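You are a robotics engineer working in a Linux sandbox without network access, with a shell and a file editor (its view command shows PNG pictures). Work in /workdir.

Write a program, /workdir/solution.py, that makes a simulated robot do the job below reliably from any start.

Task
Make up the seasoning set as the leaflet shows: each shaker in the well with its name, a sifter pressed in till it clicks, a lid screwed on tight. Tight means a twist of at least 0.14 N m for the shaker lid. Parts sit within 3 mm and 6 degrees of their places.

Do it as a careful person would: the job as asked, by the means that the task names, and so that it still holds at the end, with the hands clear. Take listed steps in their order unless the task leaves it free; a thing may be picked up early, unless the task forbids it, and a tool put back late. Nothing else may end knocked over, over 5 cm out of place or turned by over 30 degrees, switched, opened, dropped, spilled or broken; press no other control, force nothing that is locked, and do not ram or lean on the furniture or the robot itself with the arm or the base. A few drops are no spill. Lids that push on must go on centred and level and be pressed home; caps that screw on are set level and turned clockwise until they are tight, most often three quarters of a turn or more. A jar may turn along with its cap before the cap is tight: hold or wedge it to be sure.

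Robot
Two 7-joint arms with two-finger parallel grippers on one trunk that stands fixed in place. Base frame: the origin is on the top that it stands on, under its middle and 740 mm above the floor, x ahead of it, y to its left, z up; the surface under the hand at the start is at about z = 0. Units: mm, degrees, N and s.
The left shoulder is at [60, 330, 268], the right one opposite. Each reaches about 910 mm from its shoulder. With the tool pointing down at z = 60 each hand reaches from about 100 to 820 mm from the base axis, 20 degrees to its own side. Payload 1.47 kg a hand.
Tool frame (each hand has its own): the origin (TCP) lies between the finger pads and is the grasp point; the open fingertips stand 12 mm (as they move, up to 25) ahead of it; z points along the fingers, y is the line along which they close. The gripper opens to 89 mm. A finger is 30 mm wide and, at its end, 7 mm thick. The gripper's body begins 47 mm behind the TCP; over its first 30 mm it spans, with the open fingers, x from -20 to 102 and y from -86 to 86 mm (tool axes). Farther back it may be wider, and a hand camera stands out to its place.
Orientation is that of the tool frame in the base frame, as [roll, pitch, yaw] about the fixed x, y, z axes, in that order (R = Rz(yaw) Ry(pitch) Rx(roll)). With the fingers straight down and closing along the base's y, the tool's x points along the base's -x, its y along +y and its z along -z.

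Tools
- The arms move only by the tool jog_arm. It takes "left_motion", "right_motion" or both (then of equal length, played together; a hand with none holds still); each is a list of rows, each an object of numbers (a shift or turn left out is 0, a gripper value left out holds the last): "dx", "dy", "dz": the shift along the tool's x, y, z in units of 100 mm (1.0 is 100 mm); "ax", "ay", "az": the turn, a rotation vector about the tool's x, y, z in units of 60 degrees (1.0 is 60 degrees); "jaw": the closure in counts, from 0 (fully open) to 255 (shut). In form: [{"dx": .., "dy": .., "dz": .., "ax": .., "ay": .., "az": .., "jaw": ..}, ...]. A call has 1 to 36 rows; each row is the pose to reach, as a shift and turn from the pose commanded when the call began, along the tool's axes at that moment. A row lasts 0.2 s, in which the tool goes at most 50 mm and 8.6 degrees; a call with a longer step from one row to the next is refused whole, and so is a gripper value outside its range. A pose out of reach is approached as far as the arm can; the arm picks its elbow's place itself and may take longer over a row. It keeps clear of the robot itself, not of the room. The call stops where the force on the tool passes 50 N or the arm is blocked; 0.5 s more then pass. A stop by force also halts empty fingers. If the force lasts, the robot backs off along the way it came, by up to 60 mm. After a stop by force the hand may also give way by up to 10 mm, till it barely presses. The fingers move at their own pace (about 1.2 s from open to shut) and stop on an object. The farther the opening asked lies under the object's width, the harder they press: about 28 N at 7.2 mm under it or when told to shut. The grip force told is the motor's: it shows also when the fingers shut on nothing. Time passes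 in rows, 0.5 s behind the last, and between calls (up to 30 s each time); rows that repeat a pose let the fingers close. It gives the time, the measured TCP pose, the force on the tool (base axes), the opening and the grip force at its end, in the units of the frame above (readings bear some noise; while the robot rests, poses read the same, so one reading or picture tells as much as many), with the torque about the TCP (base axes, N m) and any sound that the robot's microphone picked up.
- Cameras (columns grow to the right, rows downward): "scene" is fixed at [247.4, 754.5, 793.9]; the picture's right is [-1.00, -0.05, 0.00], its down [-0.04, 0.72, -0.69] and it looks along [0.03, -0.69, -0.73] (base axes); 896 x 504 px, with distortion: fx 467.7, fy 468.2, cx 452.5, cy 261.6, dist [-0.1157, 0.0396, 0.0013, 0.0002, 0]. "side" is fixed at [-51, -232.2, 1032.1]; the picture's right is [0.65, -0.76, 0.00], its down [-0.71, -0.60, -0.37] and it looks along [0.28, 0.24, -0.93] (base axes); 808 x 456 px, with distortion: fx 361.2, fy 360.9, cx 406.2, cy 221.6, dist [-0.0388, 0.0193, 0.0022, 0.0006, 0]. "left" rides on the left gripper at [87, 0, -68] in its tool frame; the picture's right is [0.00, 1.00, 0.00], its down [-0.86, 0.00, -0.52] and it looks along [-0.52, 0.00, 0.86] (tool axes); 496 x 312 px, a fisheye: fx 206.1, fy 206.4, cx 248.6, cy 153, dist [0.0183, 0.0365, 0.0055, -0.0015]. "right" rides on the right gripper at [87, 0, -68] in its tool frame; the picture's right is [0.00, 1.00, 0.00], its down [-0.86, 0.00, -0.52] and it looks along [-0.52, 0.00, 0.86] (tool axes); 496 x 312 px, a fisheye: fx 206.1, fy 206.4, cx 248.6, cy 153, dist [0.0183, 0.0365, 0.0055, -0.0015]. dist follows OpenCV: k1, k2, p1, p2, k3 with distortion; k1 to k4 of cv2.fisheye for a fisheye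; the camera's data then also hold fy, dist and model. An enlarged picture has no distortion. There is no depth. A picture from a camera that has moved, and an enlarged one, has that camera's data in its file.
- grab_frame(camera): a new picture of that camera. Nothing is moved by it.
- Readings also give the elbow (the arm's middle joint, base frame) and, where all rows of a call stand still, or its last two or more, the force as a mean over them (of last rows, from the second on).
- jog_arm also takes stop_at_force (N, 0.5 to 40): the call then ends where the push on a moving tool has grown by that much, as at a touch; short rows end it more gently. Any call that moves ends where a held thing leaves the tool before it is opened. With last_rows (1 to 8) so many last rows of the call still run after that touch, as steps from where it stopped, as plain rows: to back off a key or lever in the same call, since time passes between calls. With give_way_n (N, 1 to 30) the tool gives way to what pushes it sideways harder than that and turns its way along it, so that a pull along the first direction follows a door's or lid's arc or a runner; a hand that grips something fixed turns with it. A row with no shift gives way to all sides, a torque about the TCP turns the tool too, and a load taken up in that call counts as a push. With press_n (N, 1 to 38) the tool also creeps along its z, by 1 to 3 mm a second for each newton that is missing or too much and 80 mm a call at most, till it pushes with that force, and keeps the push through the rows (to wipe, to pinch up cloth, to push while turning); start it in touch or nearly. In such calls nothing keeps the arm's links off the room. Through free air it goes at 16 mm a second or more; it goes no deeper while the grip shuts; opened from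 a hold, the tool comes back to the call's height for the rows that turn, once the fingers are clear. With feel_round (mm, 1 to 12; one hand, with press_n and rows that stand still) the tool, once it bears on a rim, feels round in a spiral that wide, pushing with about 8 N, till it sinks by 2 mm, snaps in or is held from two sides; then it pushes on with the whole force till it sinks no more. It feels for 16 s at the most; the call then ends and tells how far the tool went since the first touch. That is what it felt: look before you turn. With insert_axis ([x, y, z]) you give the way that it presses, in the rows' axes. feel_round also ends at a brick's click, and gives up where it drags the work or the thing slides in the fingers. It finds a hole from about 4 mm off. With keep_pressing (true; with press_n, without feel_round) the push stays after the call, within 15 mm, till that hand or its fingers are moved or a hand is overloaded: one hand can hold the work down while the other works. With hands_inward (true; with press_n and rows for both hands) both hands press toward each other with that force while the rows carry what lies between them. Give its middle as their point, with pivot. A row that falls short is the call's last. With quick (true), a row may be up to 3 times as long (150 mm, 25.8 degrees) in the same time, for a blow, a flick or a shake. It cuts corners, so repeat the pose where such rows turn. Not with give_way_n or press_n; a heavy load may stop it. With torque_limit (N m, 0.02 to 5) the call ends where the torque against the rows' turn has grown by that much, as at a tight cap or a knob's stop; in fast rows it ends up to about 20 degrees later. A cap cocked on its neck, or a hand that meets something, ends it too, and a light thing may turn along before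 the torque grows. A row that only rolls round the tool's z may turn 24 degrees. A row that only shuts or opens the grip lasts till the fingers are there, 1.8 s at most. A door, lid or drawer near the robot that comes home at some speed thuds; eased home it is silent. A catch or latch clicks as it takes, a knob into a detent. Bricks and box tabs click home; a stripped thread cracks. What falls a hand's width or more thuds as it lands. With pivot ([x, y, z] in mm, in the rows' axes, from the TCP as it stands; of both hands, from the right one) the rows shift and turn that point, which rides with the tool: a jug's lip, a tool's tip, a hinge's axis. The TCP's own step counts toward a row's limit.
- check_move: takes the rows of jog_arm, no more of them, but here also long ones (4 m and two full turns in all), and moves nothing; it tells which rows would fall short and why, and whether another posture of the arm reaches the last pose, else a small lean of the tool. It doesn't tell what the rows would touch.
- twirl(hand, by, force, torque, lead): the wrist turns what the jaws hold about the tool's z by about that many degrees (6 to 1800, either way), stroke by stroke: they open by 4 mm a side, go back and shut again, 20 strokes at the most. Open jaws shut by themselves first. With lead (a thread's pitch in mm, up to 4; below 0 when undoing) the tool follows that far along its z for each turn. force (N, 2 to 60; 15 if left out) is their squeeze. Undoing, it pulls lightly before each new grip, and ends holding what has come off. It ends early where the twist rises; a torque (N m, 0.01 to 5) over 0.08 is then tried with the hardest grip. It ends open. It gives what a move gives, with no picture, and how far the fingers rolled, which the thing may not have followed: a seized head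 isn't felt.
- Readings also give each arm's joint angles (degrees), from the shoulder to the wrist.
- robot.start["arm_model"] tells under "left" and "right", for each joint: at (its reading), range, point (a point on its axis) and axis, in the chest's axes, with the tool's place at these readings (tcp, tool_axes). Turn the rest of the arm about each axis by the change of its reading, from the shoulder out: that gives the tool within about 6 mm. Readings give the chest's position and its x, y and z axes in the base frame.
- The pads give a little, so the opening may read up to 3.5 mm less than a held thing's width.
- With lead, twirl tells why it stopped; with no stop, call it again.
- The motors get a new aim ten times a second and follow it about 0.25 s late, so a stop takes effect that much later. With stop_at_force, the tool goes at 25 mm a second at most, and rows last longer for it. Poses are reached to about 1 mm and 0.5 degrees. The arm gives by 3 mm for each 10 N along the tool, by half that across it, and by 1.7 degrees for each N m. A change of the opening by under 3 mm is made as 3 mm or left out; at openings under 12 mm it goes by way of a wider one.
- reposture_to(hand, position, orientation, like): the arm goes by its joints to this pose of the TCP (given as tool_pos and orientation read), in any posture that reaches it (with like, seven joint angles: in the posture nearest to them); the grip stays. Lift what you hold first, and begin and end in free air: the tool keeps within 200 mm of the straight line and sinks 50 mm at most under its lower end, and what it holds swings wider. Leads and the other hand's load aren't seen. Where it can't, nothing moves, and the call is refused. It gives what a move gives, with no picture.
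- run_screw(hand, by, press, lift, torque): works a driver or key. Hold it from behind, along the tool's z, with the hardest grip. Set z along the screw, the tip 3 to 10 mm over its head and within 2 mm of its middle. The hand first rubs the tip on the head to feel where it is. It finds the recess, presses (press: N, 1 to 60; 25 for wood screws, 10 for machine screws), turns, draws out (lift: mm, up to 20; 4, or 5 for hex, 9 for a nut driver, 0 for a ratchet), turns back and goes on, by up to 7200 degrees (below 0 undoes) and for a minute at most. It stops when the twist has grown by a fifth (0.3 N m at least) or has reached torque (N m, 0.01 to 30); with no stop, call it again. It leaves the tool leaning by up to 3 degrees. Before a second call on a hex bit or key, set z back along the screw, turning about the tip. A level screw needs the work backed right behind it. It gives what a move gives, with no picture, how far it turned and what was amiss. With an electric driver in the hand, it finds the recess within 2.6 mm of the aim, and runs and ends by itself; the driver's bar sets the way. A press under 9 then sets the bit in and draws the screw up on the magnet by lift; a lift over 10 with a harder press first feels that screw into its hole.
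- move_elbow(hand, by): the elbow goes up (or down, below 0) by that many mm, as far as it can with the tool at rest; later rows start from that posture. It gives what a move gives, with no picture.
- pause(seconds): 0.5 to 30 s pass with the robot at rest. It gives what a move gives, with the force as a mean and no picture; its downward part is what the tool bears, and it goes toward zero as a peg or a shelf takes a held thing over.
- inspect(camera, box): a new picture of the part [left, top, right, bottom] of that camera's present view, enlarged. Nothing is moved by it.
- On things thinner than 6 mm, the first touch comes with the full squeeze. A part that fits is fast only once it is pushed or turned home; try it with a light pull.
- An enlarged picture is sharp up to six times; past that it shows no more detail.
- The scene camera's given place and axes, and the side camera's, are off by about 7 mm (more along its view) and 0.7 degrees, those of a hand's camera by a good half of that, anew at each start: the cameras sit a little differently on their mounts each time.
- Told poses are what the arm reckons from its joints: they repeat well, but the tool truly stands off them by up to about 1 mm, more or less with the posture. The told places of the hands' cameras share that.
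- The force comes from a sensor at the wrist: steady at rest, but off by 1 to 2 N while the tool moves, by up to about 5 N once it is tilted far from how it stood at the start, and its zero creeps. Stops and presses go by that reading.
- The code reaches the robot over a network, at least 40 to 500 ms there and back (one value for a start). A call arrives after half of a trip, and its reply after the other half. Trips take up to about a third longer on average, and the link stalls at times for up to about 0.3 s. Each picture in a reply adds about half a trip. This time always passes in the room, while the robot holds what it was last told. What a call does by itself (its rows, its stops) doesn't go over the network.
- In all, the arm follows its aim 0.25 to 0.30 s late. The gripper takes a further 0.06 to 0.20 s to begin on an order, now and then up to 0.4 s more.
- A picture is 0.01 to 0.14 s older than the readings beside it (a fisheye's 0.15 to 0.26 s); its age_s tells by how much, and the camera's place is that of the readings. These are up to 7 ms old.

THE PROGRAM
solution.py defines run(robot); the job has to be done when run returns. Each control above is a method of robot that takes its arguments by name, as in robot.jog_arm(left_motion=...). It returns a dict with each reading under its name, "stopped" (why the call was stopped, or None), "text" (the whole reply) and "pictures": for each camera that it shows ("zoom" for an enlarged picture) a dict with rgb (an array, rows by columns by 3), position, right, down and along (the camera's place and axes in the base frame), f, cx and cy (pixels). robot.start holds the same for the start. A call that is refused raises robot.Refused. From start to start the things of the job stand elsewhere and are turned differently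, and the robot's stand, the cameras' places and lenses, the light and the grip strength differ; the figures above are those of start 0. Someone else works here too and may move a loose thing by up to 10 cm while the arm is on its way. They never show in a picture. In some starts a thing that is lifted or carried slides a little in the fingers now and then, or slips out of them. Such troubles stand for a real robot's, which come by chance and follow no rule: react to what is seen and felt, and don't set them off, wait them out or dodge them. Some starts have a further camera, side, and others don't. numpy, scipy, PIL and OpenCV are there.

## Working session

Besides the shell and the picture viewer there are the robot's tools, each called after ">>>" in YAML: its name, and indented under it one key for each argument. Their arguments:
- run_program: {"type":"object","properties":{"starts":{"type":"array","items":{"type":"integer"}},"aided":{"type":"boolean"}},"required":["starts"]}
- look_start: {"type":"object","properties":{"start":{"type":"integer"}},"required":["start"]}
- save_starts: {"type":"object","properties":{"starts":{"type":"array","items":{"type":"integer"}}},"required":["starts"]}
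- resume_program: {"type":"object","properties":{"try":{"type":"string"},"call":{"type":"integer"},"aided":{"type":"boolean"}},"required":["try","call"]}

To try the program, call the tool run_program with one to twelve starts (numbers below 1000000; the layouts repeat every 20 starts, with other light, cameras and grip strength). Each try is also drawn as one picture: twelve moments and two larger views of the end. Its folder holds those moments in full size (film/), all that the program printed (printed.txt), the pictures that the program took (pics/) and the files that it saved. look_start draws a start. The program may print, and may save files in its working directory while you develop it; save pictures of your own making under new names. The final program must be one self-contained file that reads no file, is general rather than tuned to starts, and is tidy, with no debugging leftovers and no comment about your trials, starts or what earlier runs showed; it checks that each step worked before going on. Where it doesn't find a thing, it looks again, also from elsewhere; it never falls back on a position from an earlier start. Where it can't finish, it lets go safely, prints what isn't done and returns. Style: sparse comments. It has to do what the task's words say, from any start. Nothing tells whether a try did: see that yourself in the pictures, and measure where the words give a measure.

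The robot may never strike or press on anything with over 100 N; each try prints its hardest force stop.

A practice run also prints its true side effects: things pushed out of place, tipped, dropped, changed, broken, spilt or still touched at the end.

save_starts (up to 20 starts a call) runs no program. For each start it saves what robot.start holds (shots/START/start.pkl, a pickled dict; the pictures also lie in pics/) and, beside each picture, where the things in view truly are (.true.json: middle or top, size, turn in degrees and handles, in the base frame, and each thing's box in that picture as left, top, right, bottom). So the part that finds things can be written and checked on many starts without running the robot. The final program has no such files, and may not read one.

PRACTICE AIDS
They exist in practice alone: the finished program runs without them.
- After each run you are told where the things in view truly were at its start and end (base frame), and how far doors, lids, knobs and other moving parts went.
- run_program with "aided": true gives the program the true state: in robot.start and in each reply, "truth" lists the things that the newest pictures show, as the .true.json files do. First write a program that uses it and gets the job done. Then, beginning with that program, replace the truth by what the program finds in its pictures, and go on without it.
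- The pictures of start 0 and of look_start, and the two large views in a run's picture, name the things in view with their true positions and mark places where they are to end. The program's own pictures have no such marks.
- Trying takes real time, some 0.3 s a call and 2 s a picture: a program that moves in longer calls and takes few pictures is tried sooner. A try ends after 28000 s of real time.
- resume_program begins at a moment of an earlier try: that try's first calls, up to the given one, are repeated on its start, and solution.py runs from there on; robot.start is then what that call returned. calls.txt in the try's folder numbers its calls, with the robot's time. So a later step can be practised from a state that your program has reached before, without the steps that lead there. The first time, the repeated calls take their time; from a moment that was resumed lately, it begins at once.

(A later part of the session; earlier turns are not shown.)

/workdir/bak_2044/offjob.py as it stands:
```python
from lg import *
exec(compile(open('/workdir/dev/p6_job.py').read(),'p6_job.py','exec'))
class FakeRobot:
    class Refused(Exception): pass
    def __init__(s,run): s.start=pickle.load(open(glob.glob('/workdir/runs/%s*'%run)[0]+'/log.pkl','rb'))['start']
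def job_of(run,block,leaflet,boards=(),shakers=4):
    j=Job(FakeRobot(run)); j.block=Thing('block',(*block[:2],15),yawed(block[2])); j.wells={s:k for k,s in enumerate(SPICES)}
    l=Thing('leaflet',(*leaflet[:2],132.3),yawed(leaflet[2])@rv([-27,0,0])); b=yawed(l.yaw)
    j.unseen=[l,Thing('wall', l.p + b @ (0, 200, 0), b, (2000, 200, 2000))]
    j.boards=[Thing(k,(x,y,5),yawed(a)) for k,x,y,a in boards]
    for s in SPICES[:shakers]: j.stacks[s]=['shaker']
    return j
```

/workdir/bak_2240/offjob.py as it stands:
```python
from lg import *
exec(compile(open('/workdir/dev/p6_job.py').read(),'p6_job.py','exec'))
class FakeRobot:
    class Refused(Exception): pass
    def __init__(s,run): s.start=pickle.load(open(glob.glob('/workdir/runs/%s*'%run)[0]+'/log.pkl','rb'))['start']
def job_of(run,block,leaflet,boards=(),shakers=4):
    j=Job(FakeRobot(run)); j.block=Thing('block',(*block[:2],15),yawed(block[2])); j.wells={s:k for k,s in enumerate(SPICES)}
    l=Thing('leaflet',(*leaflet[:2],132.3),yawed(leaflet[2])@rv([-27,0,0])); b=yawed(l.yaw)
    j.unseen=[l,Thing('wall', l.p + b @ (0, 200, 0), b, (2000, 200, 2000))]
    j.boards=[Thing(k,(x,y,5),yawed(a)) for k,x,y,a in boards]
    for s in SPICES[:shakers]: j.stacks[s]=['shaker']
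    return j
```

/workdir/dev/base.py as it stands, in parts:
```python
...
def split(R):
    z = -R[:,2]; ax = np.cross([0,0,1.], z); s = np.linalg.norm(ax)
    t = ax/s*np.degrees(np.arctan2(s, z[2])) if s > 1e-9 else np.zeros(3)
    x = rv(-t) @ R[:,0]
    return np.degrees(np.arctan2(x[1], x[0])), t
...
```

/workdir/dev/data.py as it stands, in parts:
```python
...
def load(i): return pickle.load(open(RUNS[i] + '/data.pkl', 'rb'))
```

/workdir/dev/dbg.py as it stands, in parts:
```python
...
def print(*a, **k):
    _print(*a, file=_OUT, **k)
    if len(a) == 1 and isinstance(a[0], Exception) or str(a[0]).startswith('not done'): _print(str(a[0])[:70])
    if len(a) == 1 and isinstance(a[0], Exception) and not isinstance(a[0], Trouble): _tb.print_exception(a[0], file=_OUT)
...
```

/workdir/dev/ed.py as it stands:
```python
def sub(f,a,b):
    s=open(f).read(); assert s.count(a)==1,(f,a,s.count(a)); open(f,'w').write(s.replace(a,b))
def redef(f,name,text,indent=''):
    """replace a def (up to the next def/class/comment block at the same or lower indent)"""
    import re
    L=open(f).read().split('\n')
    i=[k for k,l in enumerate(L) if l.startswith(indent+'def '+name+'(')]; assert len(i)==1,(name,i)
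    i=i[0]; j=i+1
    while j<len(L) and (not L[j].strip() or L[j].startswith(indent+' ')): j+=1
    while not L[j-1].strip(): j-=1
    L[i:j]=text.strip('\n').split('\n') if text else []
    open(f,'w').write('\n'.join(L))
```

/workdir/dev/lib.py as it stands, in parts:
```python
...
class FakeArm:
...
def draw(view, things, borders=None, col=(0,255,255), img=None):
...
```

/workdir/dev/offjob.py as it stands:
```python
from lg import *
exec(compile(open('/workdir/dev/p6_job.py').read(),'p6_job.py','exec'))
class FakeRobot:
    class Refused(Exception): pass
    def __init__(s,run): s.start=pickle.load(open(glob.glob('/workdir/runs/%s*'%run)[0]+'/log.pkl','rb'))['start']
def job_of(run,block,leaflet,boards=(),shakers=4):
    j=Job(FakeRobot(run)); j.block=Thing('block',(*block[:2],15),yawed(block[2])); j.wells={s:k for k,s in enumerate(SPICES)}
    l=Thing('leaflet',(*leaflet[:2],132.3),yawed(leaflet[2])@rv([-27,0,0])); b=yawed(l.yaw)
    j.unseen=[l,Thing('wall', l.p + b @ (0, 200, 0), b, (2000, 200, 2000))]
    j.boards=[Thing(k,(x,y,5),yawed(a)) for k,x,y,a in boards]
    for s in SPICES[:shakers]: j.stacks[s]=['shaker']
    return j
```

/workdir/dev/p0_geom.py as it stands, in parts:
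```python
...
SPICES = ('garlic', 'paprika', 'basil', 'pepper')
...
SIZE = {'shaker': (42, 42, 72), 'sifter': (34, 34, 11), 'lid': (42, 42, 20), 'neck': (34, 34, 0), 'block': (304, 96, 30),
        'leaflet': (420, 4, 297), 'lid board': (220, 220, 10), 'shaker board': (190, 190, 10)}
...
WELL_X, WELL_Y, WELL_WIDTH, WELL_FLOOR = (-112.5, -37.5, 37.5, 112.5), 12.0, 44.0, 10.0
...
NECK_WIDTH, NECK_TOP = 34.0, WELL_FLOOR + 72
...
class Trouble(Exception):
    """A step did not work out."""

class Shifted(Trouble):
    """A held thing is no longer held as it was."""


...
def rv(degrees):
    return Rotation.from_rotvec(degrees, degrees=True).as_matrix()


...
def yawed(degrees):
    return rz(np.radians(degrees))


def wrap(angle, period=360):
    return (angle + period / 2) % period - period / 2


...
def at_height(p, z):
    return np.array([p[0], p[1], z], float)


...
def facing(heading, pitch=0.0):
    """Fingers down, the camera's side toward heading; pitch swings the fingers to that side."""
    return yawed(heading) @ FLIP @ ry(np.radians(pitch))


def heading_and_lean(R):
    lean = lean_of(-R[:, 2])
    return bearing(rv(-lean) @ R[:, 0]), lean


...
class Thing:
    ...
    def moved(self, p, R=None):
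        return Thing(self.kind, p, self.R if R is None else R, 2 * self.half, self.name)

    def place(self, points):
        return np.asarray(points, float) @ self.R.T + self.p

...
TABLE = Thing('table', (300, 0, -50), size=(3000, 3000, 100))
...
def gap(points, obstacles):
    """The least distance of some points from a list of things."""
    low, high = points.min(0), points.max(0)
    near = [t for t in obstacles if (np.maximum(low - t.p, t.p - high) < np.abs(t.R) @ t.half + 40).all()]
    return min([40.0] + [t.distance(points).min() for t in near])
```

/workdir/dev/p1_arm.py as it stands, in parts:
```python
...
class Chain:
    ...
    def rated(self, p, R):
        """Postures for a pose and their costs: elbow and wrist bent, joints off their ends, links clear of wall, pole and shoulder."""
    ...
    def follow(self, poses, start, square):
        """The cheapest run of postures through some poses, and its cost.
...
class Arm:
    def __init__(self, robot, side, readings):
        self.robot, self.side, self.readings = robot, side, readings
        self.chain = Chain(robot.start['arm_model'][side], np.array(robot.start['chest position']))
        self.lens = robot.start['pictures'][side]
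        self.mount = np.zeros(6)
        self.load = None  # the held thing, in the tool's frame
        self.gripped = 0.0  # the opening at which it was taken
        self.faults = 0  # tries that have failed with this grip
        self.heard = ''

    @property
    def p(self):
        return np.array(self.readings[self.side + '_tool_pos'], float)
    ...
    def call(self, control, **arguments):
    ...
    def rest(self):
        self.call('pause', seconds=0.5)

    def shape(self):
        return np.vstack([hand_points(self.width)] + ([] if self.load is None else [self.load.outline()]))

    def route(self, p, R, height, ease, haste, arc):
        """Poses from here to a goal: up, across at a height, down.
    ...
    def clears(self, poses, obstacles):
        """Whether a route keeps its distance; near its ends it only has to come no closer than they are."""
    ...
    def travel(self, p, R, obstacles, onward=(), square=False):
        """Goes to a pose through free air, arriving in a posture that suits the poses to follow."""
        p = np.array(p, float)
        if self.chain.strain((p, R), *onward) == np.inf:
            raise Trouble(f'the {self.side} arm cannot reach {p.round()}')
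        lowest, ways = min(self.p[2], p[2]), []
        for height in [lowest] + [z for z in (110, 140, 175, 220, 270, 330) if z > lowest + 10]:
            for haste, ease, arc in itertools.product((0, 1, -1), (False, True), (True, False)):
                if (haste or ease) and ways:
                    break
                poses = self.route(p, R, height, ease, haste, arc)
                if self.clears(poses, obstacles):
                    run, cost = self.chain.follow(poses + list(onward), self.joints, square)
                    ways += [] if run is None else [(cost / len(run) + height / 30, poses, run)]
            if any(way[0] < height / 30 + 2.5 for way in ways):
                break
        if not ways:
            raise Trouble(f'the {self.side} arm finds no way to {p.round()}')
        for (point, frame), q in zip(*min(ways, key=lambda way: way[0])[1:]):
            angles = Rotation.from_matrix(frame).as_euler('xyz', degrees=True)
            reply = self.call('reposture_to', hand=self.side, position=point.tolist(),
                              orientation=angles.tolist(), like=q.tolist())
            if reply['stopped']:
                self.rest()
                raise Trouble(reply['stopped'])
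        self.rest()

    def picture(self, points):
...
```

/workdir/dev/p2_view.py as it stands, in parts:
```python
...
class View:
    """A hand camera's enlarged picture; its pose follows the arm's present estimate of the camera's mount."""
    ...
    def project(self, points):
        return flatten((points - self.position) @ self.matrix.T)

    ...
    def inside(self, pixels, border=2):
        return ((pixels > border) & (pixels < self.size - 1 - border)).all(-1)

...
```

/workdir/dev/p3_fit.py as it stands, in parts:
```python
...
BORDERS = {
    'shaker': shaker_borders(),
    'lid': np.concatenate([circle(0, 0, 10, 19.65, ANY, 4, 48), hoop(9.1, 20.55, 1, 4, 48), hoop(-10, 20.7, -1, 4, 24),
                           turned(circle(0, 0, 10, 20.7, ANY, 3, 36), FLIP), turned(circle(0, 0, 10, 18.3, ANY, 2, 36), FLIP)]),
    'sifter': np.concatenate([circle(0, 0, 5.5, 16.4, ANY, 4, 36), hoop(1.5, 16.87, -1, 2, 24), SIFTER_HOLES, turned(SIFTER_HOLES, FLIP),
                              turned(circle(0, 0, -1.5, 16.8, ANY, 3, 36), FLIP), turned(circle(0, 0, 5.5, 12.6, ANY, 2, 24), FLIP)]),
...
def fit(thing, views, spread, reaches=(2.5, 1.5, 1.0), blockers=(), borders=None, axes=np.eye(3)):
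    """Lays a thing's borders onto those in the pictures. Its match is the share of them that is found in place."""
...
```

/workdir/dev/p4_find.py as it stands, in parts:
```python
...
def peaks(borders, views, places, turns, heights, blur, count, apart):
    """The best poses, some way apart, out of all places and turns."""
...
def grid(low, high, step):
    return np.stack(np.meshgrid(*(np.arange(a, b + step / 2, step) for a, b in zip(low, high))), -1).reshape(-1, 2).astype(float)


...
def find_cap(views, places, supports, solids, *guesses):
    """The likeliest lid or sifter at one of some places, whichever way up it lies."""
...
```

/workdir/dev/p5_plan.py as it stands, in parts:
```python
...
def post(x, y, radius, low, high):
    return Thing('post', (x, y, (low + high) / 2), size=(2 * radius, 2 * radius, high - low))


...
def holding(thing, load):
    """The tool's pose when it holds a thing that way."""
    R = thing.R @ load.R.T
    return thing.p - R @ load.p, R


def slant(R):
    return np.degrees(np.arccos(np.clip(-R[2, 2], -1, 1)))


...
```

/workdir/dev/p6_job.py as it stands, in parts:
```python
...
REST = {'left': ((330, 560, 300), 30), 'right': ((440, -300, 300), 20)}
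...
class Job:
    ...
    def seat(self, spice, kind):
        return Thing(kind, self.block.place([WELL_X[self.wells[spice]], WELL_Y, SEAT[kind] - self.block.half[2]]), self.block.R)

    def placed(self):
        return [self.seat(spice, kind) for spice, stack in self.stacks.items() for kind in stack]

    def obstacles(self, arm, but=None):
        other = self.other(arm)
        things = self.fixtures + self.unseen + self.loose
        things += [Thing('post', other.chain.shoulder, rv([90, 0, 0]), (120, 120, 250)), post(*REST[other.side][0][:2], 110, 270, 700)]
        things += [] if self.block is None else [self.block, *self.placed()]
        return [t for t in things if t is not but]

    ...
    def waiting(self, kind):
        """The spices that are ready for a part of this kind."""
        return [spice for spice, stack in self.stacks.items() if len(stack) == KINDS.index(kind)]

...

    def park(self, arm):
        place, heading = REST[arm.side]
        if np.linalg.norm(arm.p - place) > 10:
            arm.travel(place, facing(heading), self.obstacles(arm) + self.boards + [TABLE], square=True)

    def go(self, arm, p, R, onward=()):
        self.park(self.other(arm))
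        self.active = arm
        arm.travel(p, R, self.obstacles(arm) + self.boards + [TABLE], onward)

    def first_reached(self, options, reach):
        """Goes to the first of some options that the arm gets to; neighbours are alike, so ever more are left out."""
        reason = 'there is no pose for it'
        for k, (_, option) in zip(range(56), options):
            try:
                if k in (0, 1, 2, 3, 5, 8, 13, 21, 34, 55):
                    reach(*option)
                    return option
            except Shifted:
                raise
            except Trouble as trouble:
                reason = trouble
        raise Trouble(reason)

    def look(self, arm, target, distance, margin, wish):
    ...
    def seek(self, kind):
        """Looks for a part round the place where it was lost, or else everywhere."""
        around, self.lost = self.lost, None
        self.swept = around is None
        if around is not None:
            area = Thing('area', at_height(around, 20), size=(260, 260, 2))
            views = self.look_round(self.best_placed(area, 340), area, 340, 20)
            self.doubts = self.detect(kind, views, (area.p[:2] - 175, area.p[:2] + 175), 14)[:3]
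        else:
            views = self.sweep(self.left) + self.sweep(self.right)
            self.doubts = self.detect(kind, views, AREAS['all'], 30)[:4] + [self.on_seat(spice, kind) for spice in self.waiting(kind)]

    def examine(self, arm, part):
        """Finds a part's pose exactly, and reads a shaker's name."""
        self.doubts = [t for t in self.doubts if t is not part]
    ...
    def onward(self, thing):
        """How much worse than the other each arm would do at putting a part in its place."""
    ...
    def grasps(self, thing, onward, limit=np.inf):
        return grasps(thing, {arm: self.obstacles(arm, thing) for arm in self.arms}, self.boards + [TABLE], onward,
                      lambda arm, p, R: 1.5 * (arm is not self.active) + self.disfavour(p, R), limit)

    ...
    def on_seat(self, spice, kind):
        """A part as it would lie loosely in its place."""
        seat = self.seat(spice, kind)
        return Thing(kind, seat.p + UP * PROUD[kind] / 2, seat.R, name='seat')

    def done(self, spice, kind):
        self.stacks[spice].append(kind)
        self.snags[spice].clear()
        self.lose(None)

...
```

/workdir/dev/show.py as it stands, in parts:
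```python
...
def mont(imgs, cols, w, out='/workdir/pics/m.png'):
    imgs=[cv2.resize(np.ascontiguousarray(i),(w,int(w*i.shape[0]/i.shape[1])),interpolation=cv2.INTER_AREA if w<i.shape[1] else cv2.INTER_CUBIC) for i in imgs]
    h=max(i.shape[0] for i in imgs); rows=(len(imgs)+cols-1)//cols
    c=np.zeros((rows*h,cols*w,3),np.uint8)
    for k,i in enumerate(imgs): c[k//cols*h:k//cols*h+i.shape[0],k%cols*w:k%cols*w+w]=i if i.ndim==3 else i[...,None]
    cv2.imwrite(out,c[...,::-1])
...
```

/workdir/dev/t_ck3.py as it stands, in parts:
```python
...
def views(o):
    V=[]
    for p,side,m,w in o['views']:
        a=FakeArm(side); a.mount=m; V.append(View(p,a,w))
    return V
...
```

```bash
cd /workdir/runs; grep -v "^  \(lid\|sifter\|seat\)\|not where\|gauge_\|seek" 037_start423/dbg.txt | sed -n '22,90p' | cut -c1-200
```

```text
#231 t315 cpu1.2 examine: right pepper [256.1 355.1  46. ] tilt 0.0 yaw 1.3 s0.00 m0.93 | truth pepper shaker d=[ 1.1 -0.9 -0. ] tilt 0 yaw 1.0
#242 t333 cpu0.0 take: right p [255.7 355.4  69.2] head 1 slant 0 w 42.0 seen m0.90 load [ 0.5  0.  23.3] lean [0. 0.]
   felt down to [324.6  -8.9  46.5] short of goal [-0.2  0.1  3.5] F [-0.5, -0.5, -0.2]  | truth pepper shaker d=[ 1.6 -0.9  0.5] tilt 0 yaw 6.0
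#260 t357 cpu0.0 done: pepper shaker
#278 t384 cpu1.4 examine: left sifter [ 343.8 -124.6   16.3] tilt 0.0 yaw 60.7 s0.00 m0.75 | truth sifter d=[-1.2  1.4  0.3] tilt 0 yaw 1.0
#286 t397 cpu0.0 take: left p [ 343.5 -125.3   40.4] head -14 slant 0 w 32.3 seen m0.90 load [ 0.8 -0.  23.8] lean [0. 0.]
DROP #300 sifter garlic off [ 3.3 -4.5] high 4 -> (array([ 0.5, -0.4, 82. ]), 0)
the sifter has slipped out of the fingers
#307 t424 cpu0.3 examine: left sifter [299.2 216.4  82.4] tilt 0.0 yaw -38.8 s0.00 m0.74 | truth sifter d=[-0.8  0.4  0.4] tilt 0 yaw -159.0
   #318 fetch/press_sifter jog_arm [301.6 215.  110.4] w 0.0  ['heard: snap']
#318 t438 cpu0.0 done: garlic sifter
#329 t454 cpu1.2 examine: left sifter [ 254.2 -142.3   16. ] tilt 0.0 yaw 149.5 s0.00 m0.83 | truth sifter d=[-0.8  0.7  0. ] tilt 0 yaw 90.0
#337 t467 cpu0.0 take: left p [ 253.  -142.7   40.8] head -45 slant 0 w 32.3 seen m0.89 load [ 0.5 -0.  24.5] lean [0. 0.]
   !! _ins/go/travel/call/rest pause the sifter has slipped out of the fingers
   !! _ins/go/travel reposture_to the sifter has slipped out of the fingers
the sifter has slipped out of the fingers
#355 t494 cpu1.4 examine: left sifter [323.2 -85.3   5.8] tilt 180.0 yaw -25.5 s0.00 m0.81 | truth sifter d=[-0.8  0.7 -0.2] tilt 180 yaw -25.0
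#374 t522 cpu0.0 take: right p [330.4 -99.   31. ] head 109 slant 60 w 25.2 seen m0.91 load [-15.2   0.   23.8] lean [  -0. -120.]
#384 t539 cpu0.9 put_down: sifter [ 305.2 -150.    15.5] tilt 0.0 yaw -15.0 s0.00 m0.00 slant 40
#393 t550 cpu1.4 examine: right sifter [ 367.6 -231.5   16. ] tilt 0.0 yaw 57.3 s0.00 m0.96 | truth sifter d=[ 1.6 -0.5 -0. ] tilt 0 yaw -3.0
#402 t565 cpu0.0 take: right p [ 367.9 -231.3   40.6] head 27 slant 0 w 33.6 seen m0.90 load [-0.1  0.  24.4] lean [0. 0.]
DROP #416 sifter paprika off [2.9 6. ] high 9 -> (array([-0.4,  4.3, 86. ]), 29)
the sifter has slipped out of the fingers
#430 t600 cpu1.4 examine: left sifter [309.1 144.3  86.2] tilt 28.9 yaw -81.9 s1.03 m0.74 | truth sifter d=[-0.9  0.3  0.2] tilt 29 yaw -25.0
#438 t616 cpu0.0 take: left p [303.7 133.6 107.1] head -85 slant 29 w 35.6 seen m0.95 load [ 0.1 -0.  23.8] lean [0. 0.]
   felt down to [307.8 142.4  82.9] short of goal [0.3 0.2 5.4] F [0.5, 0.1, 0.3]  | truth sifter d=[-0.2  1.4  0.9] tilt 0 yaw -109.0
   #456 _ins/insert/press_sifter jog_arm [307.6 141.4 110.1] w 0.0  ['heard: snap']
#456 t640 cpu0.0 done: paprika sifter
#469 t657 cpu1.3 examine: left sifter [ 321.3 -138.7   15.5] tilt 0.0 yaw 108.1 s0.00 m0.87 | truth sifter d=[-0.7  1.3 -0.5] tilt 0 yaw -12.0
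#476 t669 cpu0.0 take: left p [ 321.7 -138.4   39.8] head -177 slant 0 w 32.3 seen m0.89 load [ 0.6 -0.  24. ] lean [0. 0.]
   !! _ins/go/travel/call/rest pause the sifter has slipped out of the fingers
   !! _ins/go/travel reposture_to the sifter has slipped out of the fingers
the sifter has slipped out of the fingers
#621 t895 cpu1.4 examine: left sifter [ 253.1 -213.9   15.8] tilt 0.0 yaw 89.4 s0.00 m0.80 | truth sifter d=[-0.9  1.1 -0.2] tilt 0 yaw 90.0
#630 t912 cpu0.0 take: left p [ 254.3 -214.7   39.5] head 60 slant 0 w 33.6 seen m0.90 load [ 0.3 -0.  23.4] lean [0. 0.]
DROP #642 sifter basil off [ 1.9 -1.8] high 10 -> (array([ 2.2, -1.9, 85. ]), 17)
the sifter has slipped out of the fingers
#649 t934 cpu1.4 examine: left sifter [317.5  65.8  85.2] tilt 16.7 yaw -98.9 s1.28 m0.84 | truth sifter d=[-0.5  0.8  0.2] tilt 17 yaw 23.0
#656 t945 cpu0.0 take: left p [311.2  69.2 109.4] head -83 slant 17 w 32.3 seen m0.88 load [-0.3  0.  24.9] lean [0. 0.]
the sifter does not sit well in the fingers
#666 t962 cpu0.4 put_down: sifter [169.9  45.3   5.5] tilt 0.0 yaw 44.5 s0.00 m0.00 slant 7
#681 t983 cpu1.3 examine: right sifter [172.4  44.2   6.1] tilt 0.0 yaw 44.8 s0.00 m0.89 | truth sifter d=[ 1.4 -0.8  0.1] tilt 0 yaw 165.0
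#688 t995 cpu0.0 take: right p [171.8  44.3  30.2] head 149 slant 0 w 32.3 seen m0.90 load [-0.2  0.  23.9] lean [0. 0.]
   !! _ins/insert/go/travel/call/rest pause the sifter has slipped out of the fingers
   !! _ins/insert/go/travel reposture_to the sifter has slipped out of the fingers
the sifter has slipped out of the fingers
#802 t1163 cpu1.8 examine: left sifter [306.5 272.5  11.7] tilt 158.5 yaw -108.5 s1.33 m0.84 | truth sifter d=[-0.5  0.5  0.7] tilt 159 yaw -45.0
#812 t1185 cpu0.0 take: left p [308.  284.3  37. ] head -91 slant 58 w 25.2 seen m0.87 load [-15.6  -0.   22.8] lean [  -0. -100.]
#820 t1200 cpu0.5 put_down: sifter [364.8 345.1  15.5] tilt 0.0 yaw -105.0 s0.00 m0.00 slant 30
#828 t1211 cpu1.2 examine: left sifter [362.8 346.2  15.8] tilt 0.0 yaw 26.6 s0.00 m0.81 | truth sifter d=[-0.2  0.2 -0.2] tilt 0 yaw -153.0
#836 t1225 cpu0.0 take: left p [362.9 347.4  40.3] head 147 slant 0 w 33.6 seen m0.90 load [-0.5 -0.  24.2] lean [0. 0.]
DROP #849 sifter pepper off [-1.1 -1.7] high 9 -> (array([ 1.1, -1.1, 82. ]), 0)
the sifter has slipped out of the fingers
#857 t1253 cpu0.3 examine: left sifter [321.8  -8.   82.2] tilt 0.0 yaw -55.5 s0.00 m0.82 | truth sifter d=[-1.2  0.   0.2] tilt 0 yaw -115.0
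   #870 fetch/press_sifter jog_arm [322.   -8.7 110.4] w 0.0  ['heard: snap']
#870 t1271 cpu0.0 done: pepper sifter
#1729 t2568 cpu1.4 examine: right lid [ 402.  -169.9   20.2] tilt 0.0 yaw 6.1 s0.00 m0.93 | truth shaker lid d=[ 1.  -0.9  0.2] tilt 0 yaw -166.0
#1736 t2581 cpu0.0 take: right p [ 401.  -169.8   39.1] head -9 slant 0 w 41.6 seen m0.94 load [ 1.   0.  18.8] lean [0. 0.]
DROP #1748 lid garlic off [-1.1 -3.1] high 10 -> (array([  5.5, -37.5,  51. ]), 90)
the lid has slipped out of the fingers
#1757 t2608 cpu1.0 examine: right lid [ 327.3 -288.3   20. ] tilt 0.0 yaw -2.7 s0.00 m0.88 | truth shaker lid d=[ 1.3 -1.3  0. ] tilt 0 yaw 90.0
#1764 t2620 cpu0.0 take: right p [ 328.1 -288.2   38.6] head -3 slant 0 w 42.0 seen m0.78 load [-0.6  0.  18.5] lean [0. 0.]
   felt down to [301.6 214.8  86.1] short of goal [0.  0.1 9.1] F [-0.2, 0.3, -0.9]  | truth shaker lid d=[ 1.6 -1.2  0.1] tilt 0 yaw -97.0
   #1779 _ins/insert/screw_lid twirl [300. 216.  99.] w 62.0 the twist at the wrist rose to the torque asked for ['fingers rolled: 568.0', 'strokes: 5']
#1779 t2683 cpu0.0 done: garlic lid
#1789 t2696 cpu1.2 examine: right lid [ 409.3 -310.    19.8] tilt 0.0 yaw -0.0 s0.00 m0.90 | truth shaker lid d=[ 1.3 -1.  -0.2] tilt 0 yaw 178.0
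#1796 t2708 cpu0.0 take: right p [ 409.2 -309.8   38.6] head 75 slant 0 w 40.7 seen m0.89 load [-0.  -0.  18.7] lean [0. 0.]
DROP #1809 lid paprika off [ 1.6 -7.9] high 19 -> (array([ -1.8, -35.1,  51. ]), 90)
the lid has slipped out of the fingers
```

```bash
cd /workdir/runs; sed -n '/DROP #1809/,$p' 037_start423/dbg.txt | grep -v "gauge_" | head -40 | cut -c1-170; cd ../dev; cat > t_411.py <<'E'
from offjob import *
run='037_start411'
d=pickle.load(open('/workdir/runs/%s/log.pkl'%run,'rb')); st=d['states'][-1]
j=Job(FakeRobot(run)); T=lambda t: Thing(t[0],t[1],t[2],t[3],t[4])
j.block=T(st['block']); j.boards=[T(t) for t in st['boards']]; j.unseen=[T(t) for t in st['unseen']]; j.loose=[T(t) for t in st['loose']]; j.wells=st['wells']; j.stacks=st['stacks']
j.left.readings.update(st['readings']); a=j.right
obs=j.obstacles(a)+j.boards+[TABLE]
p,R=np.array(REST['right'][0],float),facing(20)
print(a.p,a.joints,len(a.chain.rated(a.p,a.R)[0]))
for h in (55,110,140,175,220,270,330):
  for haste,ease,arc in itertools.product((0,1,-1),(False,True),(True,False)):
    poses=a.route(p,R,h,ease,haste,arc)
    ok=a.clears(poses,obs)
    if ok or haste==0 and not ease and arc: print(h,haste,ease,arc,ok,[len(a.chain.rated(*x)[0]) for x in poses],a.chain.follow(poses,a.joints,True)[1])
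E
python3 t_411.py | head -30
```

```text
DROP #1809 lid paprika off [ 1.6 -7.9] high 19 -> (array([ -1.8, -35.1,  51. ]), 90)
the lid has slipped out of the fingers
the lid is not where it was thought to be
#1830 t2754 cpu8.3 seek: lid swept False
  lid [252.4 212.5  54.6] tilt 84.0 yaw -113.8 s0.93 m0.81 | truth shaker lid d=[-48.6  -3.5 -25.4] tilt 0 yaw 83.0
  lid [336.9 104.6  54.3] tilt 148.7 yaw -165.3 s0.66 m0.41 | truth shaker lid d=[28.9 -0.4  3.3] tilt 90 yaw 5.0
  lid [267.4  60.   53.4] tilt 40.9 yaw 36.3 s0.51 m0.36 | truth shaker lid d=[-40.6 -45.    2.4] tilt 90 yaw 5.0
the lid is not where it was thought to be
the lid is not where it was thought to be
the lid is not where it was thought to be
#1899 t2838 cpu32.4 seek: lid swept True
  lid [316.4  23.8  53.2] tilt 83.8 yaw -32.3 s0.78 m0.67 | truth shaker lid d=[  8.4 -81.2   2.2] tilt 90 yaw 5.0
  lid [550.2 618.3  27.5] tilt 127.0 yaw 5.6 s0.66 m0.69 | truth shaker lid d=[249.2 402.3 -52.5] tilt 0 yaw 83.0
  sifter [298.1 100.2  50.5] tilt 120.3 yaw -7.5 s0.53 m0.34 | truth sifter d=[ -9.9 -40.8 -30.5] tilt 0 yaw -109.0
  lid [  6.8 691.7  21.1] tilt 51.7 yaw 145.5 s0.36 m0.53 | truth shaker lid d=[-294.2  475.7  -58.9] tilt 0 yaw 83.0
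  seat [309.4 140.6  85. ] tilt 0.0 yaw -84.3 s0.00 m0.00 | truth shaker lid d=[ 1.4 35.6 34. ] tilt 90 yaw 5.0
  seat [324.3  -8.6  85. ] tilt 0.0 yaw -84.3 s0.00 m0.00 | truth shaker lid d=[  16.3 -113.6   34. ] tilt 90 yaw 5.0
the lid is not where it was thought to be
the lid is not where it was thought to be
the lid is not where it was thought to be
the sifter is not where it was thought to be
the lid is not where it was thought to be
the lid is not where it was thought to be
#1964 t2966 cpu1.4 examine: left lid [ 192.5 -273.4   10.8] tilt 0.0 yaw -8.6 s0.00 m0.70 | truth shaker lid d=[-0.5  0.6  0.8] tilt 0 yaw -157.0
#1980 t2992 cpu0.0 take: right p [ 197.2 -273.    33.5] head 21 slant 30 w 42.0 seen m0.80 load [ 9.6  0.  21. ] lean [  0. -30.]
#1988 t3005 cpu0.4 put_down: lid [ 335.  -210.1   20. ] tilt 0.0 yaw -0.0 s0.00 m0.00 slant 30
#1995 t3013 cpu1.4 examine: right lid [ 334.5 -211.8   19.9] tilt 0.0 yaw 9.1 s0.00 m0.94 | truth shaker lid d=[ 1.5 -0.8 -0.1] tilt 0 yaw -148.0
#2002 t3026 cpu0.0 take: right p [ 335.3 -211.8   38.9] head -21 slant 0 w 41.6 seen m0.95 load [-0.3  0.  18.9] lean [0. 0.]
   felt down to [309.3 139.9  86.3] short of goal [-0.4 -0.1  9.3] F [0.3, -0.7, -0.9]  | truth shaker lid d=[ 1.3 -1.1  0.3] tilt 0 yaw 43.0
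   #2015 _ins/insert/screw_lid twirl [308.6 141.3 100.2] w 62.0 the twist at the wrist rose to the torque asked for ['fingers rolled: 537.0', 'strokes: 5']
#2015 t3087 cpu0.0 done: paprika lid
#2073 t3146 cpu21.3 seek: lid swept True
  lid [ 82.5 677.8  26.5] tilt 56.3 yaw -160.4 s0.47 m0.45 | truth shaker lid d=[-218.5  461.8  -53.5] tilt 0 yaw 83.0
  lid [591.5 631.4  17.8] tilt 125.7 yaw 5.7 s-0.38 m0.66 | truth shaker lid d=[290.5 415.4 -62.2] tilt 0 yaw 83.0
  seat [324.3  -8.6  85. ] tilt 0.0 yaw -84.3 s0.00 m0.00 | truth shaker lid d=[  16.3 -113.6   34. ] tilt 90 yaw 5.0
the lid is not where it was thought to be
the lid is not where it was thought to be
the lid is not where it was thought to be
#2159 t3265 cpu22.3 seek: lid swept True
  lid [310.2 103.4  52.1] tilt 49.3 yaw 69.1 s0.32 m0.45 | truth shaker lid d=[ 2.2 -1.6  1.1] tilt 90 yaw 5.0
[ 92.6 150.1  55.6] [ 59.7  65.9  65.5 107.9 -96.  121.9 156.8] 52
55 0 False True False [12, 79, 66, 44, 73] 13.008842354739373
110 0 False True False [51, 10, 65, 60, 44, 73] 23.081837631713125
140 0 False True False [49, 8, 61, 59, 44, 73] inf
175 0 False True False [47, 4, 55, 57, 42, 73] inf
220 0 False True False [39, 0, 48, 55, 43, 73] inf
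270 0 False True False [37, 0, 44, 53, 42, 73] inf
330 0 False True False [35, 0, 41, 57, 42, 75, 73] inf
```

```bash
cd /workdir/dev; cat > mk_gaps.py <<'E'
from offjob import *
import gc
out=[]
for r in sorted(glob.glob('/workdir/runs/03[47]_start*')):
    run=r.split('/')[-1]
    d=pickle.load(open(r+'/log.pkl','rb')); S=d['states']; L=d['log']
    for k,e in enumerate(L): e['k']=k+1
    P=[e for e in L if e['picture'] is not None and 'examine' in e['where']]
    for a,b in zip(P,P[1:]):
        if b['k']-a['k']>12 or a['side']!=b['side'] or any(s['k']>=a['k'] and s['k']<b['k'] for s in S): continue
        st=[s for s in S if s['k']<a['k']][-1]; block=Thing(*st['block'])
        lids=[t for t in (b['truth'] or []) if t['name']=='shaker lid' and 60<t['tilt']<120 and t['centre'][2]>40]
        for g in (-75,0,75):
            c=block.place([g,WELL_Y,36]); V=[]
            for e in (a,b):
                f=FakeArm(e['side']); f.mount=e['mount']; V.append(View(e['picture'],f,e['width']))
            if all(v.inside(v.project(c),90) for v in V):
                t=[t for t in lids if np.linalg.norm(t['centre']-c)<35]
                out.append(dict(run=run,k=b['k'],g=g,block=st['block'],stacks=st['stacks'],truth=t[0] if t else None,views=[(e['picture'],e['side'],e['mount'],e['width']) for e in (a,b)]))
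    del d,L,P,S; gc.collect()
pos=[o for o in out if o['truth']]; neg=[o for o in out if not o['truth']]
print(len(pos),len(neg)); pickle.dump(pos[:60]+neg[:30],open('gaps.pkl','wb'))
for o in pos:
    b=Thing(*o['block']); print(o['run'],o['k'],o['g'],((o['truth']['centre']-b.p)@b.R-(o['g'],WELL_Y,0)).round(),o['truth']['tilt'],round(wrap(o['truth']['yaw']-b.yaw,180)))
from t_ck3 import views
mont([draw(v,[]) for o in pos[::max(len(pos)//9,1)][:9] for v in views(o)],6,250)
E
python3 mk_gaps.py
```

```text
8 61
034_start416 823 0 [-4. -2. 36.] 90 -89
034_start416 918 0 [-4. -2. 36.] 90 -89
037_start423 1823 -75 [ 1.  1. 36.] 90 89
037_start423 1844 0 [-2. -5. 36.] 90 89
037_start423 1941 0 [-2. -5. 36.] 90 89
037_start423 1949 -75 [ 1.  1. 36.] 90 89
037_start423 2168 0 [-2. -5. 36.] 90 89
037_start423 2457 -75 [ 1.  1. 36.] 90 89
```

View /workdir/pics/m.png

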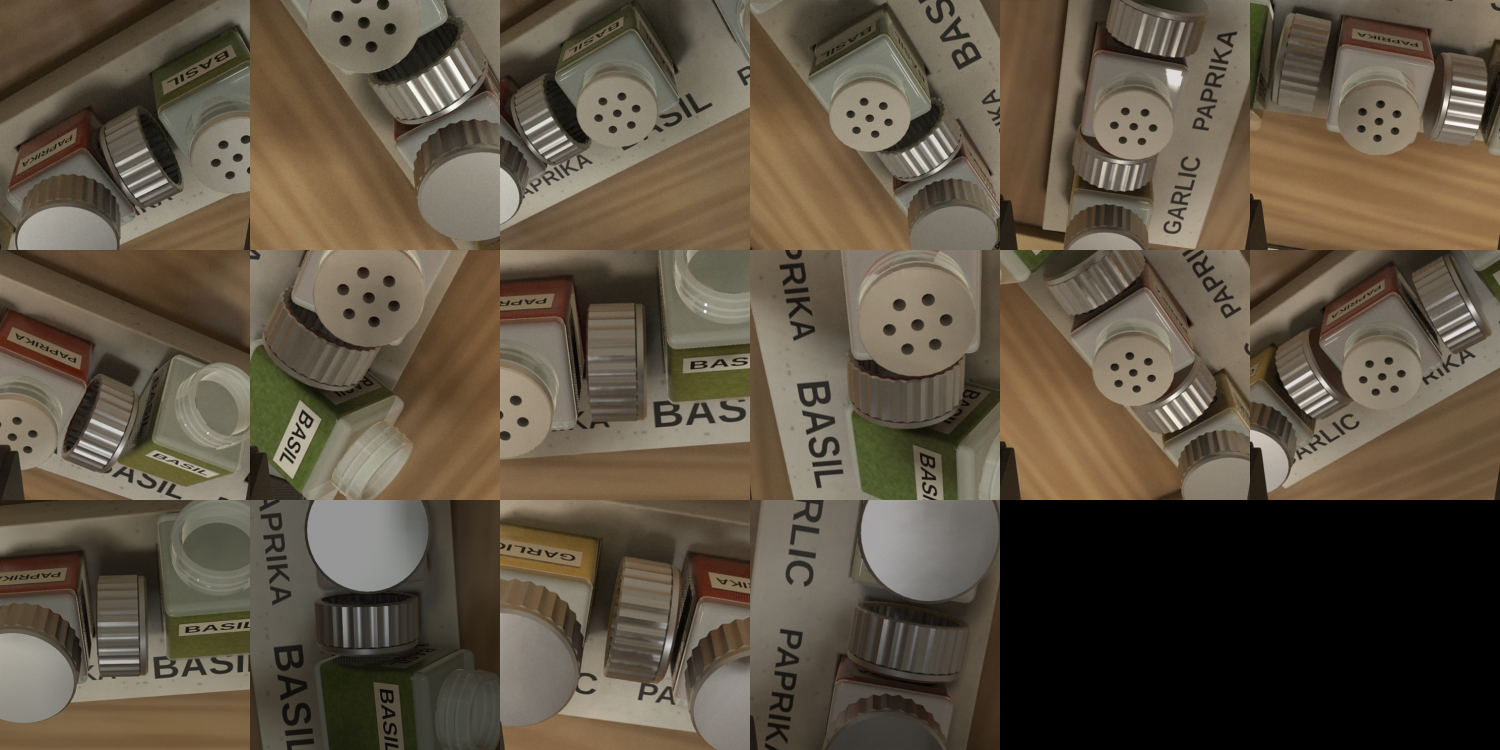

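```bash
cd /workdir/dev; cat > t_gap.py <<'E'
from t_ck3 import *
G=pickle.load(open('gaps.pkl','rb'))
def job(o):
    j=Job(FakeRobot('037_start411')) if not hasattr(job,'j') else job.j; job.j=j
    j.block=Thing(*o['block']); j.wells={s:k for k,s in enumerate(SPICES)}; j.stacks=o['stacks']; return j
ims=[]
if __name__=='__main__':
  for o in G[:24]:
    j=job(o); V=views(o); c=j.block.place([o['g'],WELL_Y,36]); part=Thing('lid',c,j.block.R@rv([0,90,0]))
    turns=np.array([j.block.R@yawed(a+b)@rv([0,90,0]) for a in (0,180) for b in (-14,-7,0,7,14)])
    places=(c+np.c_[grid((-6,-24),(6,24),1.5),np.zeros(9*33)]@j.block.R.T)[:,:2]
    B=BORDERS['lid']
    st=peaks(B,V,places,turns,c[2],1.5,4,3)
    F=[fit(Thing('lid',*s),V,(2,2,0.3,0.3,0.3,4),(1.5,1),j.placed()) for s in st]
    t=max(F,key=lambda t:t.match)
    old=find_cap(V,grid(c[:2]-18,c[:2]+18,3),[j.block],j.placed(),part)
    print(o['run'],o['k'],bool(o['truth']),'m%.2f'%t.match,o['truth'] and t.p-o['truth']['centre'],'| old',old.kind,'s%.2f m%.2f'%(old.score,old.match),round(old.tilt),o['truth'] and old.p-o['truth']['centre'])
    if o['truth']: ims+=[draw(v,[t]) for v in V]
  mont(ims,6,250)
E
python3 t_gap.py
```

```text
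034_start416 823 True m0.74 [-1.1  -0.94  0.79] | old lid s0.85 m0.55 95 [-0.79 -1.43 -0.3 ]
034_start416 918 True m0.69 [-1.74 -0.56 -0.19] | old lid s0.84 m0.54 94 [-1.59 -0.83 -0.48]
037_start423 1823 True m0.66 [-0.22  1.28  0.1 ] | old lid s0.70 m0.50 84 [-1.26 -0.58 -1.  ]
037_start423 1844 True m0.71 [-0.86 -0.51 -0.1 ] | old lid s0.83 m0.57 91 [-0.6  -0.15 -0.28]
037_start423 1941 True m0.67 [-0.83 -0.46 -0.39] | old lid s0.71 m0.50 90 [ 2.37 -0.7  -1.3 ]
037_start423 1949 True m0.68 [-1.22  0.9   0.19] | old lid s0.75 m0.52 87 [-1.64 -0.   -1.17]
037_start423 2168 True m0.80 [ 0.27 -1.14  0.13] | old lid s0.87 m0.72 92 [ 1.71 -1.39 -2.05]
037_start423 2457 True m0.82 [-2.56  0.43 -0.01] | old lid s0.81 m0.61 95 [-0.68  1.23 -2.31]
034_start400 525 False m0.37 None | old lid s0.42 m0.33 94 None
034_start400 550 False m0.39 None | old lid s0.55 m0.40 116 None
034_start400 800 False m0.36 None | old lid s0.40 m0.35 80 None
034_start400 881 False m0.33 None | old lid s0.50 m0.37 116 None
034_start400 986 False m0.41 None | old lid s0.48 m0.38 87 None
034_start400 1185 False m0.47 None | old lid s0.49 m0.36 85 None
034_start400 1494 False m0.48 None | old lid s0.49 m0.37 92 None
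034_start403 430 False m0.52 None | old lid s0.38 m0.29 81 None
034_start403 528 False m0.47 None | old lid s0.42 m0.32 86 None
034_start403 534 False m0.47 None | old lid s0.37 m0.28 81 None
034_start403 1185 False m0.47 None | old lid s0.52 m0.39 88 None
034_start403 1198 False m0.48 None | old lid s0.43 m0.33 89 None
034_start403 1211 False m0.32 None | old lid s0.42 m0.48 94 None
034_start403 1219 False m0.30 None | old lid s0.45 m0.37 104 None
034_start403 1291 False m0.50 None | old lid s0.48 m0.35 84 None
034_start403 1305 False m0.50 None | old lid s0.42 m0.31 88 None
```

```bash
cd /workdir/dev; python3 - <<'E'
from ed import *
f='p0_geom.py'
sub(f,'''class Shifted(Trouble):''','''class Cornered(Trouble):
    """An arm has no free way to a pose."""


class Shifted(Trouble):''')
f='p1_arm.py'
sub(f,"""        self.heard = ''

    @property
    def p(self):""","""        self.trail = []  # the poses and postures by which it has come
        self.heard = ''

    @property
    def p(self):""")
sub(f,"""            raise Trouble(f'the {self.side} arm finds no way to {p.round()}')
        for (point, frame), q in zip(*min(ways, key=lambda way: way[0])[1:]):
            angles = Rotation.from_matrix(frame).as_euler('xyz', degrees=True)
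            reply = self.call('reposture_to', hand=self.side, position=point.tolist(),
                              orientation=angles.tolist(), like=q.tolist())
            if reply['stopped']:
                self.rest()
                raise Trouble(reply['stopped'])
        self.rest()
""","""            raise Cornered(f'the {self.side} arm finds no way to {p.round()}')
        self.trail.append((self.p, self.R, self.joints))
        for pose, q in zip(*min(ways, key=lambda way: way[0])[1:]):
            self.swing(*pose, q)
            self.trail.append((*pose, q))
        self.rest()

    def swing(self, p, R, q):
        angles = Rotation.from_matrix(R).as_euler('xyz', degrees=True)
        stopped = self.call('reposture_to', hand=self.side, position=p.tolist(), orientation=angles.tolist(), like=q.tolist())['stopped']
        if stopped:
            self.rest()
            raise Trouble(stopped)

    def retrace(self, obstacles):
        \"\"\"Goes one step back along the way it came.\"\"\"
        p, R, q = self.trail.pop()
        if gap(self.shape() @ R.T + p, obstacles) < 3 or not self.clears([(p, R)], obstacles):
            raise Trouble(f'the {self.side} arm cannot go back')
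        self.swing(p, R, q)
        self.rest()
""")
f='p6_job.py'
redef(f,'park','''
    def park(self, arm):
        (place, heading), obstacles = REST[arm.side], self.obstacles(arm) + self.boards + [TABLE]
        while np.linalg.norm(arm.p - place) > 10:
            try:
                return arm.travel(place, facing(heading), obstacles, square=True)
            except Cornered:
                arm.retrace(obstacles)
''','    ')
sub(f,"""                reason = trouble
        raise Trouble(reason)""","""                reason = trouble
        self.park(self.active)
        raise Trouble(reason)""")
sub(f,"""        return grasps(thing, {arm: self.obstacles(arm, thing) for arm in self.arms}, self.boards + [TABLE], onward,
""","""        necks = [post(*t.p[:2], NECK_WIDTH / 2, 0, NECK_TOP) for t in self.placed() if t.kind == 'shaker' != thing.kind]
        return grasps(thing, {arm: self.obstacles(arm, thing) for arm in self.arms}, self.boards + necks + [TABLE], onward,
""")
sub(f,"""+ [self.on_seat(spice, kind) for spice in self.waiting(kind)]
""","""+ [self.on_seat(spice, kind) for spice in self.waiting(kind)]
        if kind == 'lid':
            self.doubts += [t for t in self.between_shakers() if self.swept or np.linalg.norm((t.p - around)[:2]) < 70]
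""")
sub(f,'''    def done(self, spice, kind):''','''    def between_shakers(self):
        """Lids as they would stand on edge on the block."""
        height = self.block.half[2] + SIZE['lid'][0] / 2
        return [Thing('lid', self.block.place([x, WELL_Y, height]), self.block.R @ rv([0, 90, 0]))
                for x in np.add(WELL_X[1:], WELL_X[:-1]) / 2]

    def done(self, spice, kind):''')
E
cat > t_gap2.py <<'E'
from offjob import *
run='037_start423'
d=pickle.load(open('/workdir/runs/%s/log.pkl'%run,'rb')); st=d['states'][-1]; del d
j=Job(FakeRobot(run)); T=lambda t: Thing(t[0],t[1],t[2],t[3],t[4])
j.block=T(st['block']); j.boards=[T(t) for t in st['boards']]; j.unseen=[T(t) for t in st['unseen']]; j.loose=[]; j.wells=st['wells']; j.stacks=st['stacks']
j.left.readings.update(st['readings']); print(j.stacks)
def show(t):
    t0=time.time(); G=list(itertools.islice(j.grasps(t,j.onward(t)),2))
    for c,g in G:
        p,R=holding(t,g.load); print('  %.0f'%c,g.arm.side,p-t.p,'head %.0f slant %.0f'%(heading_and_lean(R)[0],slant(R)),'load',g.load.p,round(slant(g.load.R)),g.width,g.opening,g.final)
    print('  t %.1f'%(time.time()-t0))
for t in j.between_shakers()[:2]:
    for dx,yaw in ((0,0),(5,0),(3,8)):
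        print('lid',dx,yaw); show(t.moved(t.p+dx*j.block.R[:,0],yawed(yaw)@t.R))
s=j.seat('basil','sifter')
for off,tilt,z in ((2,17,85.2),(4,29,86.2),(5,40,87),(0,0,85.5),(4,180,87.5)):
    print('sifter',off,tilt,z); show(Thing('sifter',at_height(s.p+(off,0,0),z),rv([0,tilt,0])))
s=j.seat('pepper','lid')
for off,tilt,z in ((0,0,86),(10,37,88)):
    print('lid',off,tilt,z); show(Thing('lid',at_height(s.p+(off,0,0),z),rv([0,tilt,0])))
E
python3 t_gap2.py
```

```text
{'garlic': ['shaker', 'sifter', 'lid'], 'paprika': ['shaker', 'sifter', 'lid'], 'basil': ['shaker'], 'pepper': ['shaker', 'sifter']}
lid 0 0
  31 left [ 0.6  -6.04 17.41] head -84 slant 10 load [-2.95  0.   18.2 ] 80 42 62 False
  31 left [ 0.79 -7.91 16.02] head -84 slant 10 load [-5.05  0.   17.15] 80 42 62 False
  t 1.0
lid 5 0
  31 left [ 0.79 -7.91 16.02] head -84 slant 10 load [-5.05  0.   17.15] 80 42 62 False
  31 left [ 0.6  -6.04 17.41] head -84 slant 10 load [-2.95  0.   18.2 ] 80 42 62 False
  t 0.7
lid 3 8
  35 left [ 0.02 -0.07 17.41] head -76 slant 10 load [ 2.95  0.   17.15] 80 42 62 False
  36 left [ 1.44 -5.9  17.41] head -76 slant 10 load [-2.95  0.   18.2 ] 80 42 62 False
  t 1.4
lid 0 0
  31 left [ 0.6  -6.04 17.41] head -84 slant 10 load [-2.95  0.   18.2 ] 80 42 62 False
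  31 left [ 0.79 -7.91 16.02] head -84 slant 10 load [-5.05  0.   17.15] 80 42 62 False
  t 0.6
lid 5 0
  31 left [ 0.6  -6.04 17.41] head -84 slant 10 load [-2.95  0.   18.2 ] 80 42 62 False
  31 left [  1.43 -14.29  13.54] head 96 slant 40 load [ 2.3  0.  19.6] 50 42 62 False
  t 0.6
lid 3 8
  35 left [ 0.02 -0.07 17.41] head -76 slant 10 load [ 2.95  0.   17.15] 80 42 62 False
  36 left [ 1.44 -5.9  17.41] head -76 slant 10 load [-2.95  0.   18.2 ] 80 42 62 False
  t 1.1
sifter 2 17 85.2
  8 left [ 6.99  0.   22.87] head 0 slant 17 load [ 0.    0.   23.92] 0 34 54 True
  8 left [ 6.99  0.   22.87] head -180 slant 17 load [ 0.    0.   23.92] 0 34 54 True
  t 0.4
sifter 4 29 86.2
  7 left [11.59  0.   20.92] head 0 slant 29 load [ 0.    0.   23.92] 0 34 54 True
  7 left [11.59  0.   20.92] head -180 slant 29 load [ 0.    0.   23.92] 0 34 54 True
  t 0.5
sifter 5 40 87
  8 left [15.37  0.   18.32] head 0 slant 40 load [ 0.    0.   23.92] 0 34 54 True
  8 left [15.37  0.   18.32] head -180 slant 40 load [ 0.    0.   23.92] 0 34 54 True
  t 0.2
sifter 0 0 85.5
  3 left [ 0.    0.   23.92] head 0 slant 0 load [ 0.    0.   23.92] 0 34 54 True
  3 left [ 0.    0.   23.92] head -90 slant 0 load [ 0.    0.   23.92] 0 34 54 True
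  t 0.6
sifter 4 180 87.5
  62 left [ 9.21 -9.21 25.11] head -45 slant 60 load [15.23  0.   23.83] 120 26.6 46.6 False
  63 left [ 6.51 11.28 25.11] head 60 slant 60 load [15.23  0.   23.83] 120 26.6 46.6 False
  t 1.3
lid 0 0 86
  1 left [ 0.    0.   18.67] head 0 slant 0 load [ 0.    0.   18.67] 0 42 62 True
  1 left [ 0.    0.   18.67] head -90 slant 0 load [ 0.    0.   18.67] 0 42 62 True
  t 0.4
lid 10 37 88
  2 left [11.24  0.   14.91] head -90 slant 37 load [ 0.    0.   18.67] 0 42 62 True
  2 left [11.24  0.   14.91] head 90 slant 37 load [ 0.    0.   18.67] 0 42 62 True
  t 0.4
```

```bash
cd /workdir/dev; cat mk_resume.py; head -c 600 x_state.py; echo; grep -n "" ../runs/037_start411/calls.txt | sed -n '884,892p' | cut -c1-150
```

```text
# mk_resume.py debugrun state_index -> x_state.py, which defines resumed(robot) -> Job
import sys,pickle,glob,base64,zlib,numpy as np
d=pickle.load(open(glob.glob('/workdir/runs/%s*'%sys.argv[1])[0]+'/log.pkl','rb'))
st=d['start']; s=d['states'][int(sys.argv[2])]
pics={k:dict(st['pictures'][k],rgb=np.zeros_like(st['pictures'][k]['rgb'])) for k in ('left','right')}
blob=base64.b85encode(zlib.compress(pickle.dumps(dict(start={'arm_model':st['arm_model'],'chest position':st['chest position'],'pictures':pics},state=s))))
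print([(i,x['kind'],x['k'],sum(map(len,x['stacks'].values()))) for i,x in enumerate(d['states'])])
open('x_state.py','w').write('''import base64 as _b, zlib as _z
_D=_pickle.loads(_z.decompress(_b.b85decode(%r)))
def resumed(robot):
    now=dict(robot.start); robot.start.update(_D['start']); job=Job(robot); s=_D['state']
    T=lambda t: Thing(*t)
    job.block,job.wells,job.stacks=T(s['block']),s['wells'],s['stacks']
    for n in ('loose','boards','unseen'): setattr(job,n,[T(t) for t in s[n]])
    for a,m in zip(job.arms,s['mounts']): a.mount=m
    return job
'''%blob)
import base64 as _b, zlib as _z
_D=_pickle.loads(_z.decompress(_b.b85decode(b'c%1FmdzhT_y#VmtB%2FyOZ1|3S*onixI|OcIPavPgB6#kMoF?}cV~AdHalx)HaAp)G{PvAQ4NPf9a;_^>QSNe9jetfq^(vRjZ56xvTB2-Jv8CW&N~wca(SN9_BnriK7ZuB{BGax@AA%O-k{6BI;^Jb>_S7nE}Khq=L-F|!xG&ynr38LlO5&9K^@7qs9-=MSD0F8h{p~;qj$lsODDyPyKZ$@*Y!_q6))~RxqKIoP5FKFCVXp2zboUh6V^1We(;hh@nZ8&N|%PeCi8XOiO%+9e^>pz6_YE=QN&}Fn`HUz)SAlMsq@x*`{8wmR_nH1yV<&vi`BZZP1P+$*_BCm=BiP~j;)T7i^ho8R3x{gIH(rSJg_n?-3{v%pIBdQebtzLrQ*fqo2Yo!uPVhY_f%SU<sT_|bc>45TvaKaRt=(cO;nuB4@%5VXRA3@Lw@fjT(w>j!HaL4`Tci(G9w=R>A<~Sp8eZ*Hq0@&=Y(@_TD<jh@$jyfpSyk0wR^|IzI*atYuIz^sQB4QUq0>T)*
884:884 1626.5 s jog_arm
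885:885 1628.0 s jog_arm
886:886 1630.2 s jog_arm
887:887 1632.0 s jog_arm
888:888 1634.7 s reposture_to
889:889 1635.9 s reposture_to
890:890 1638.0 s reposture_to
891:891 1640.8 s reposture_to
892:892 1643.5 s reposture_to
```

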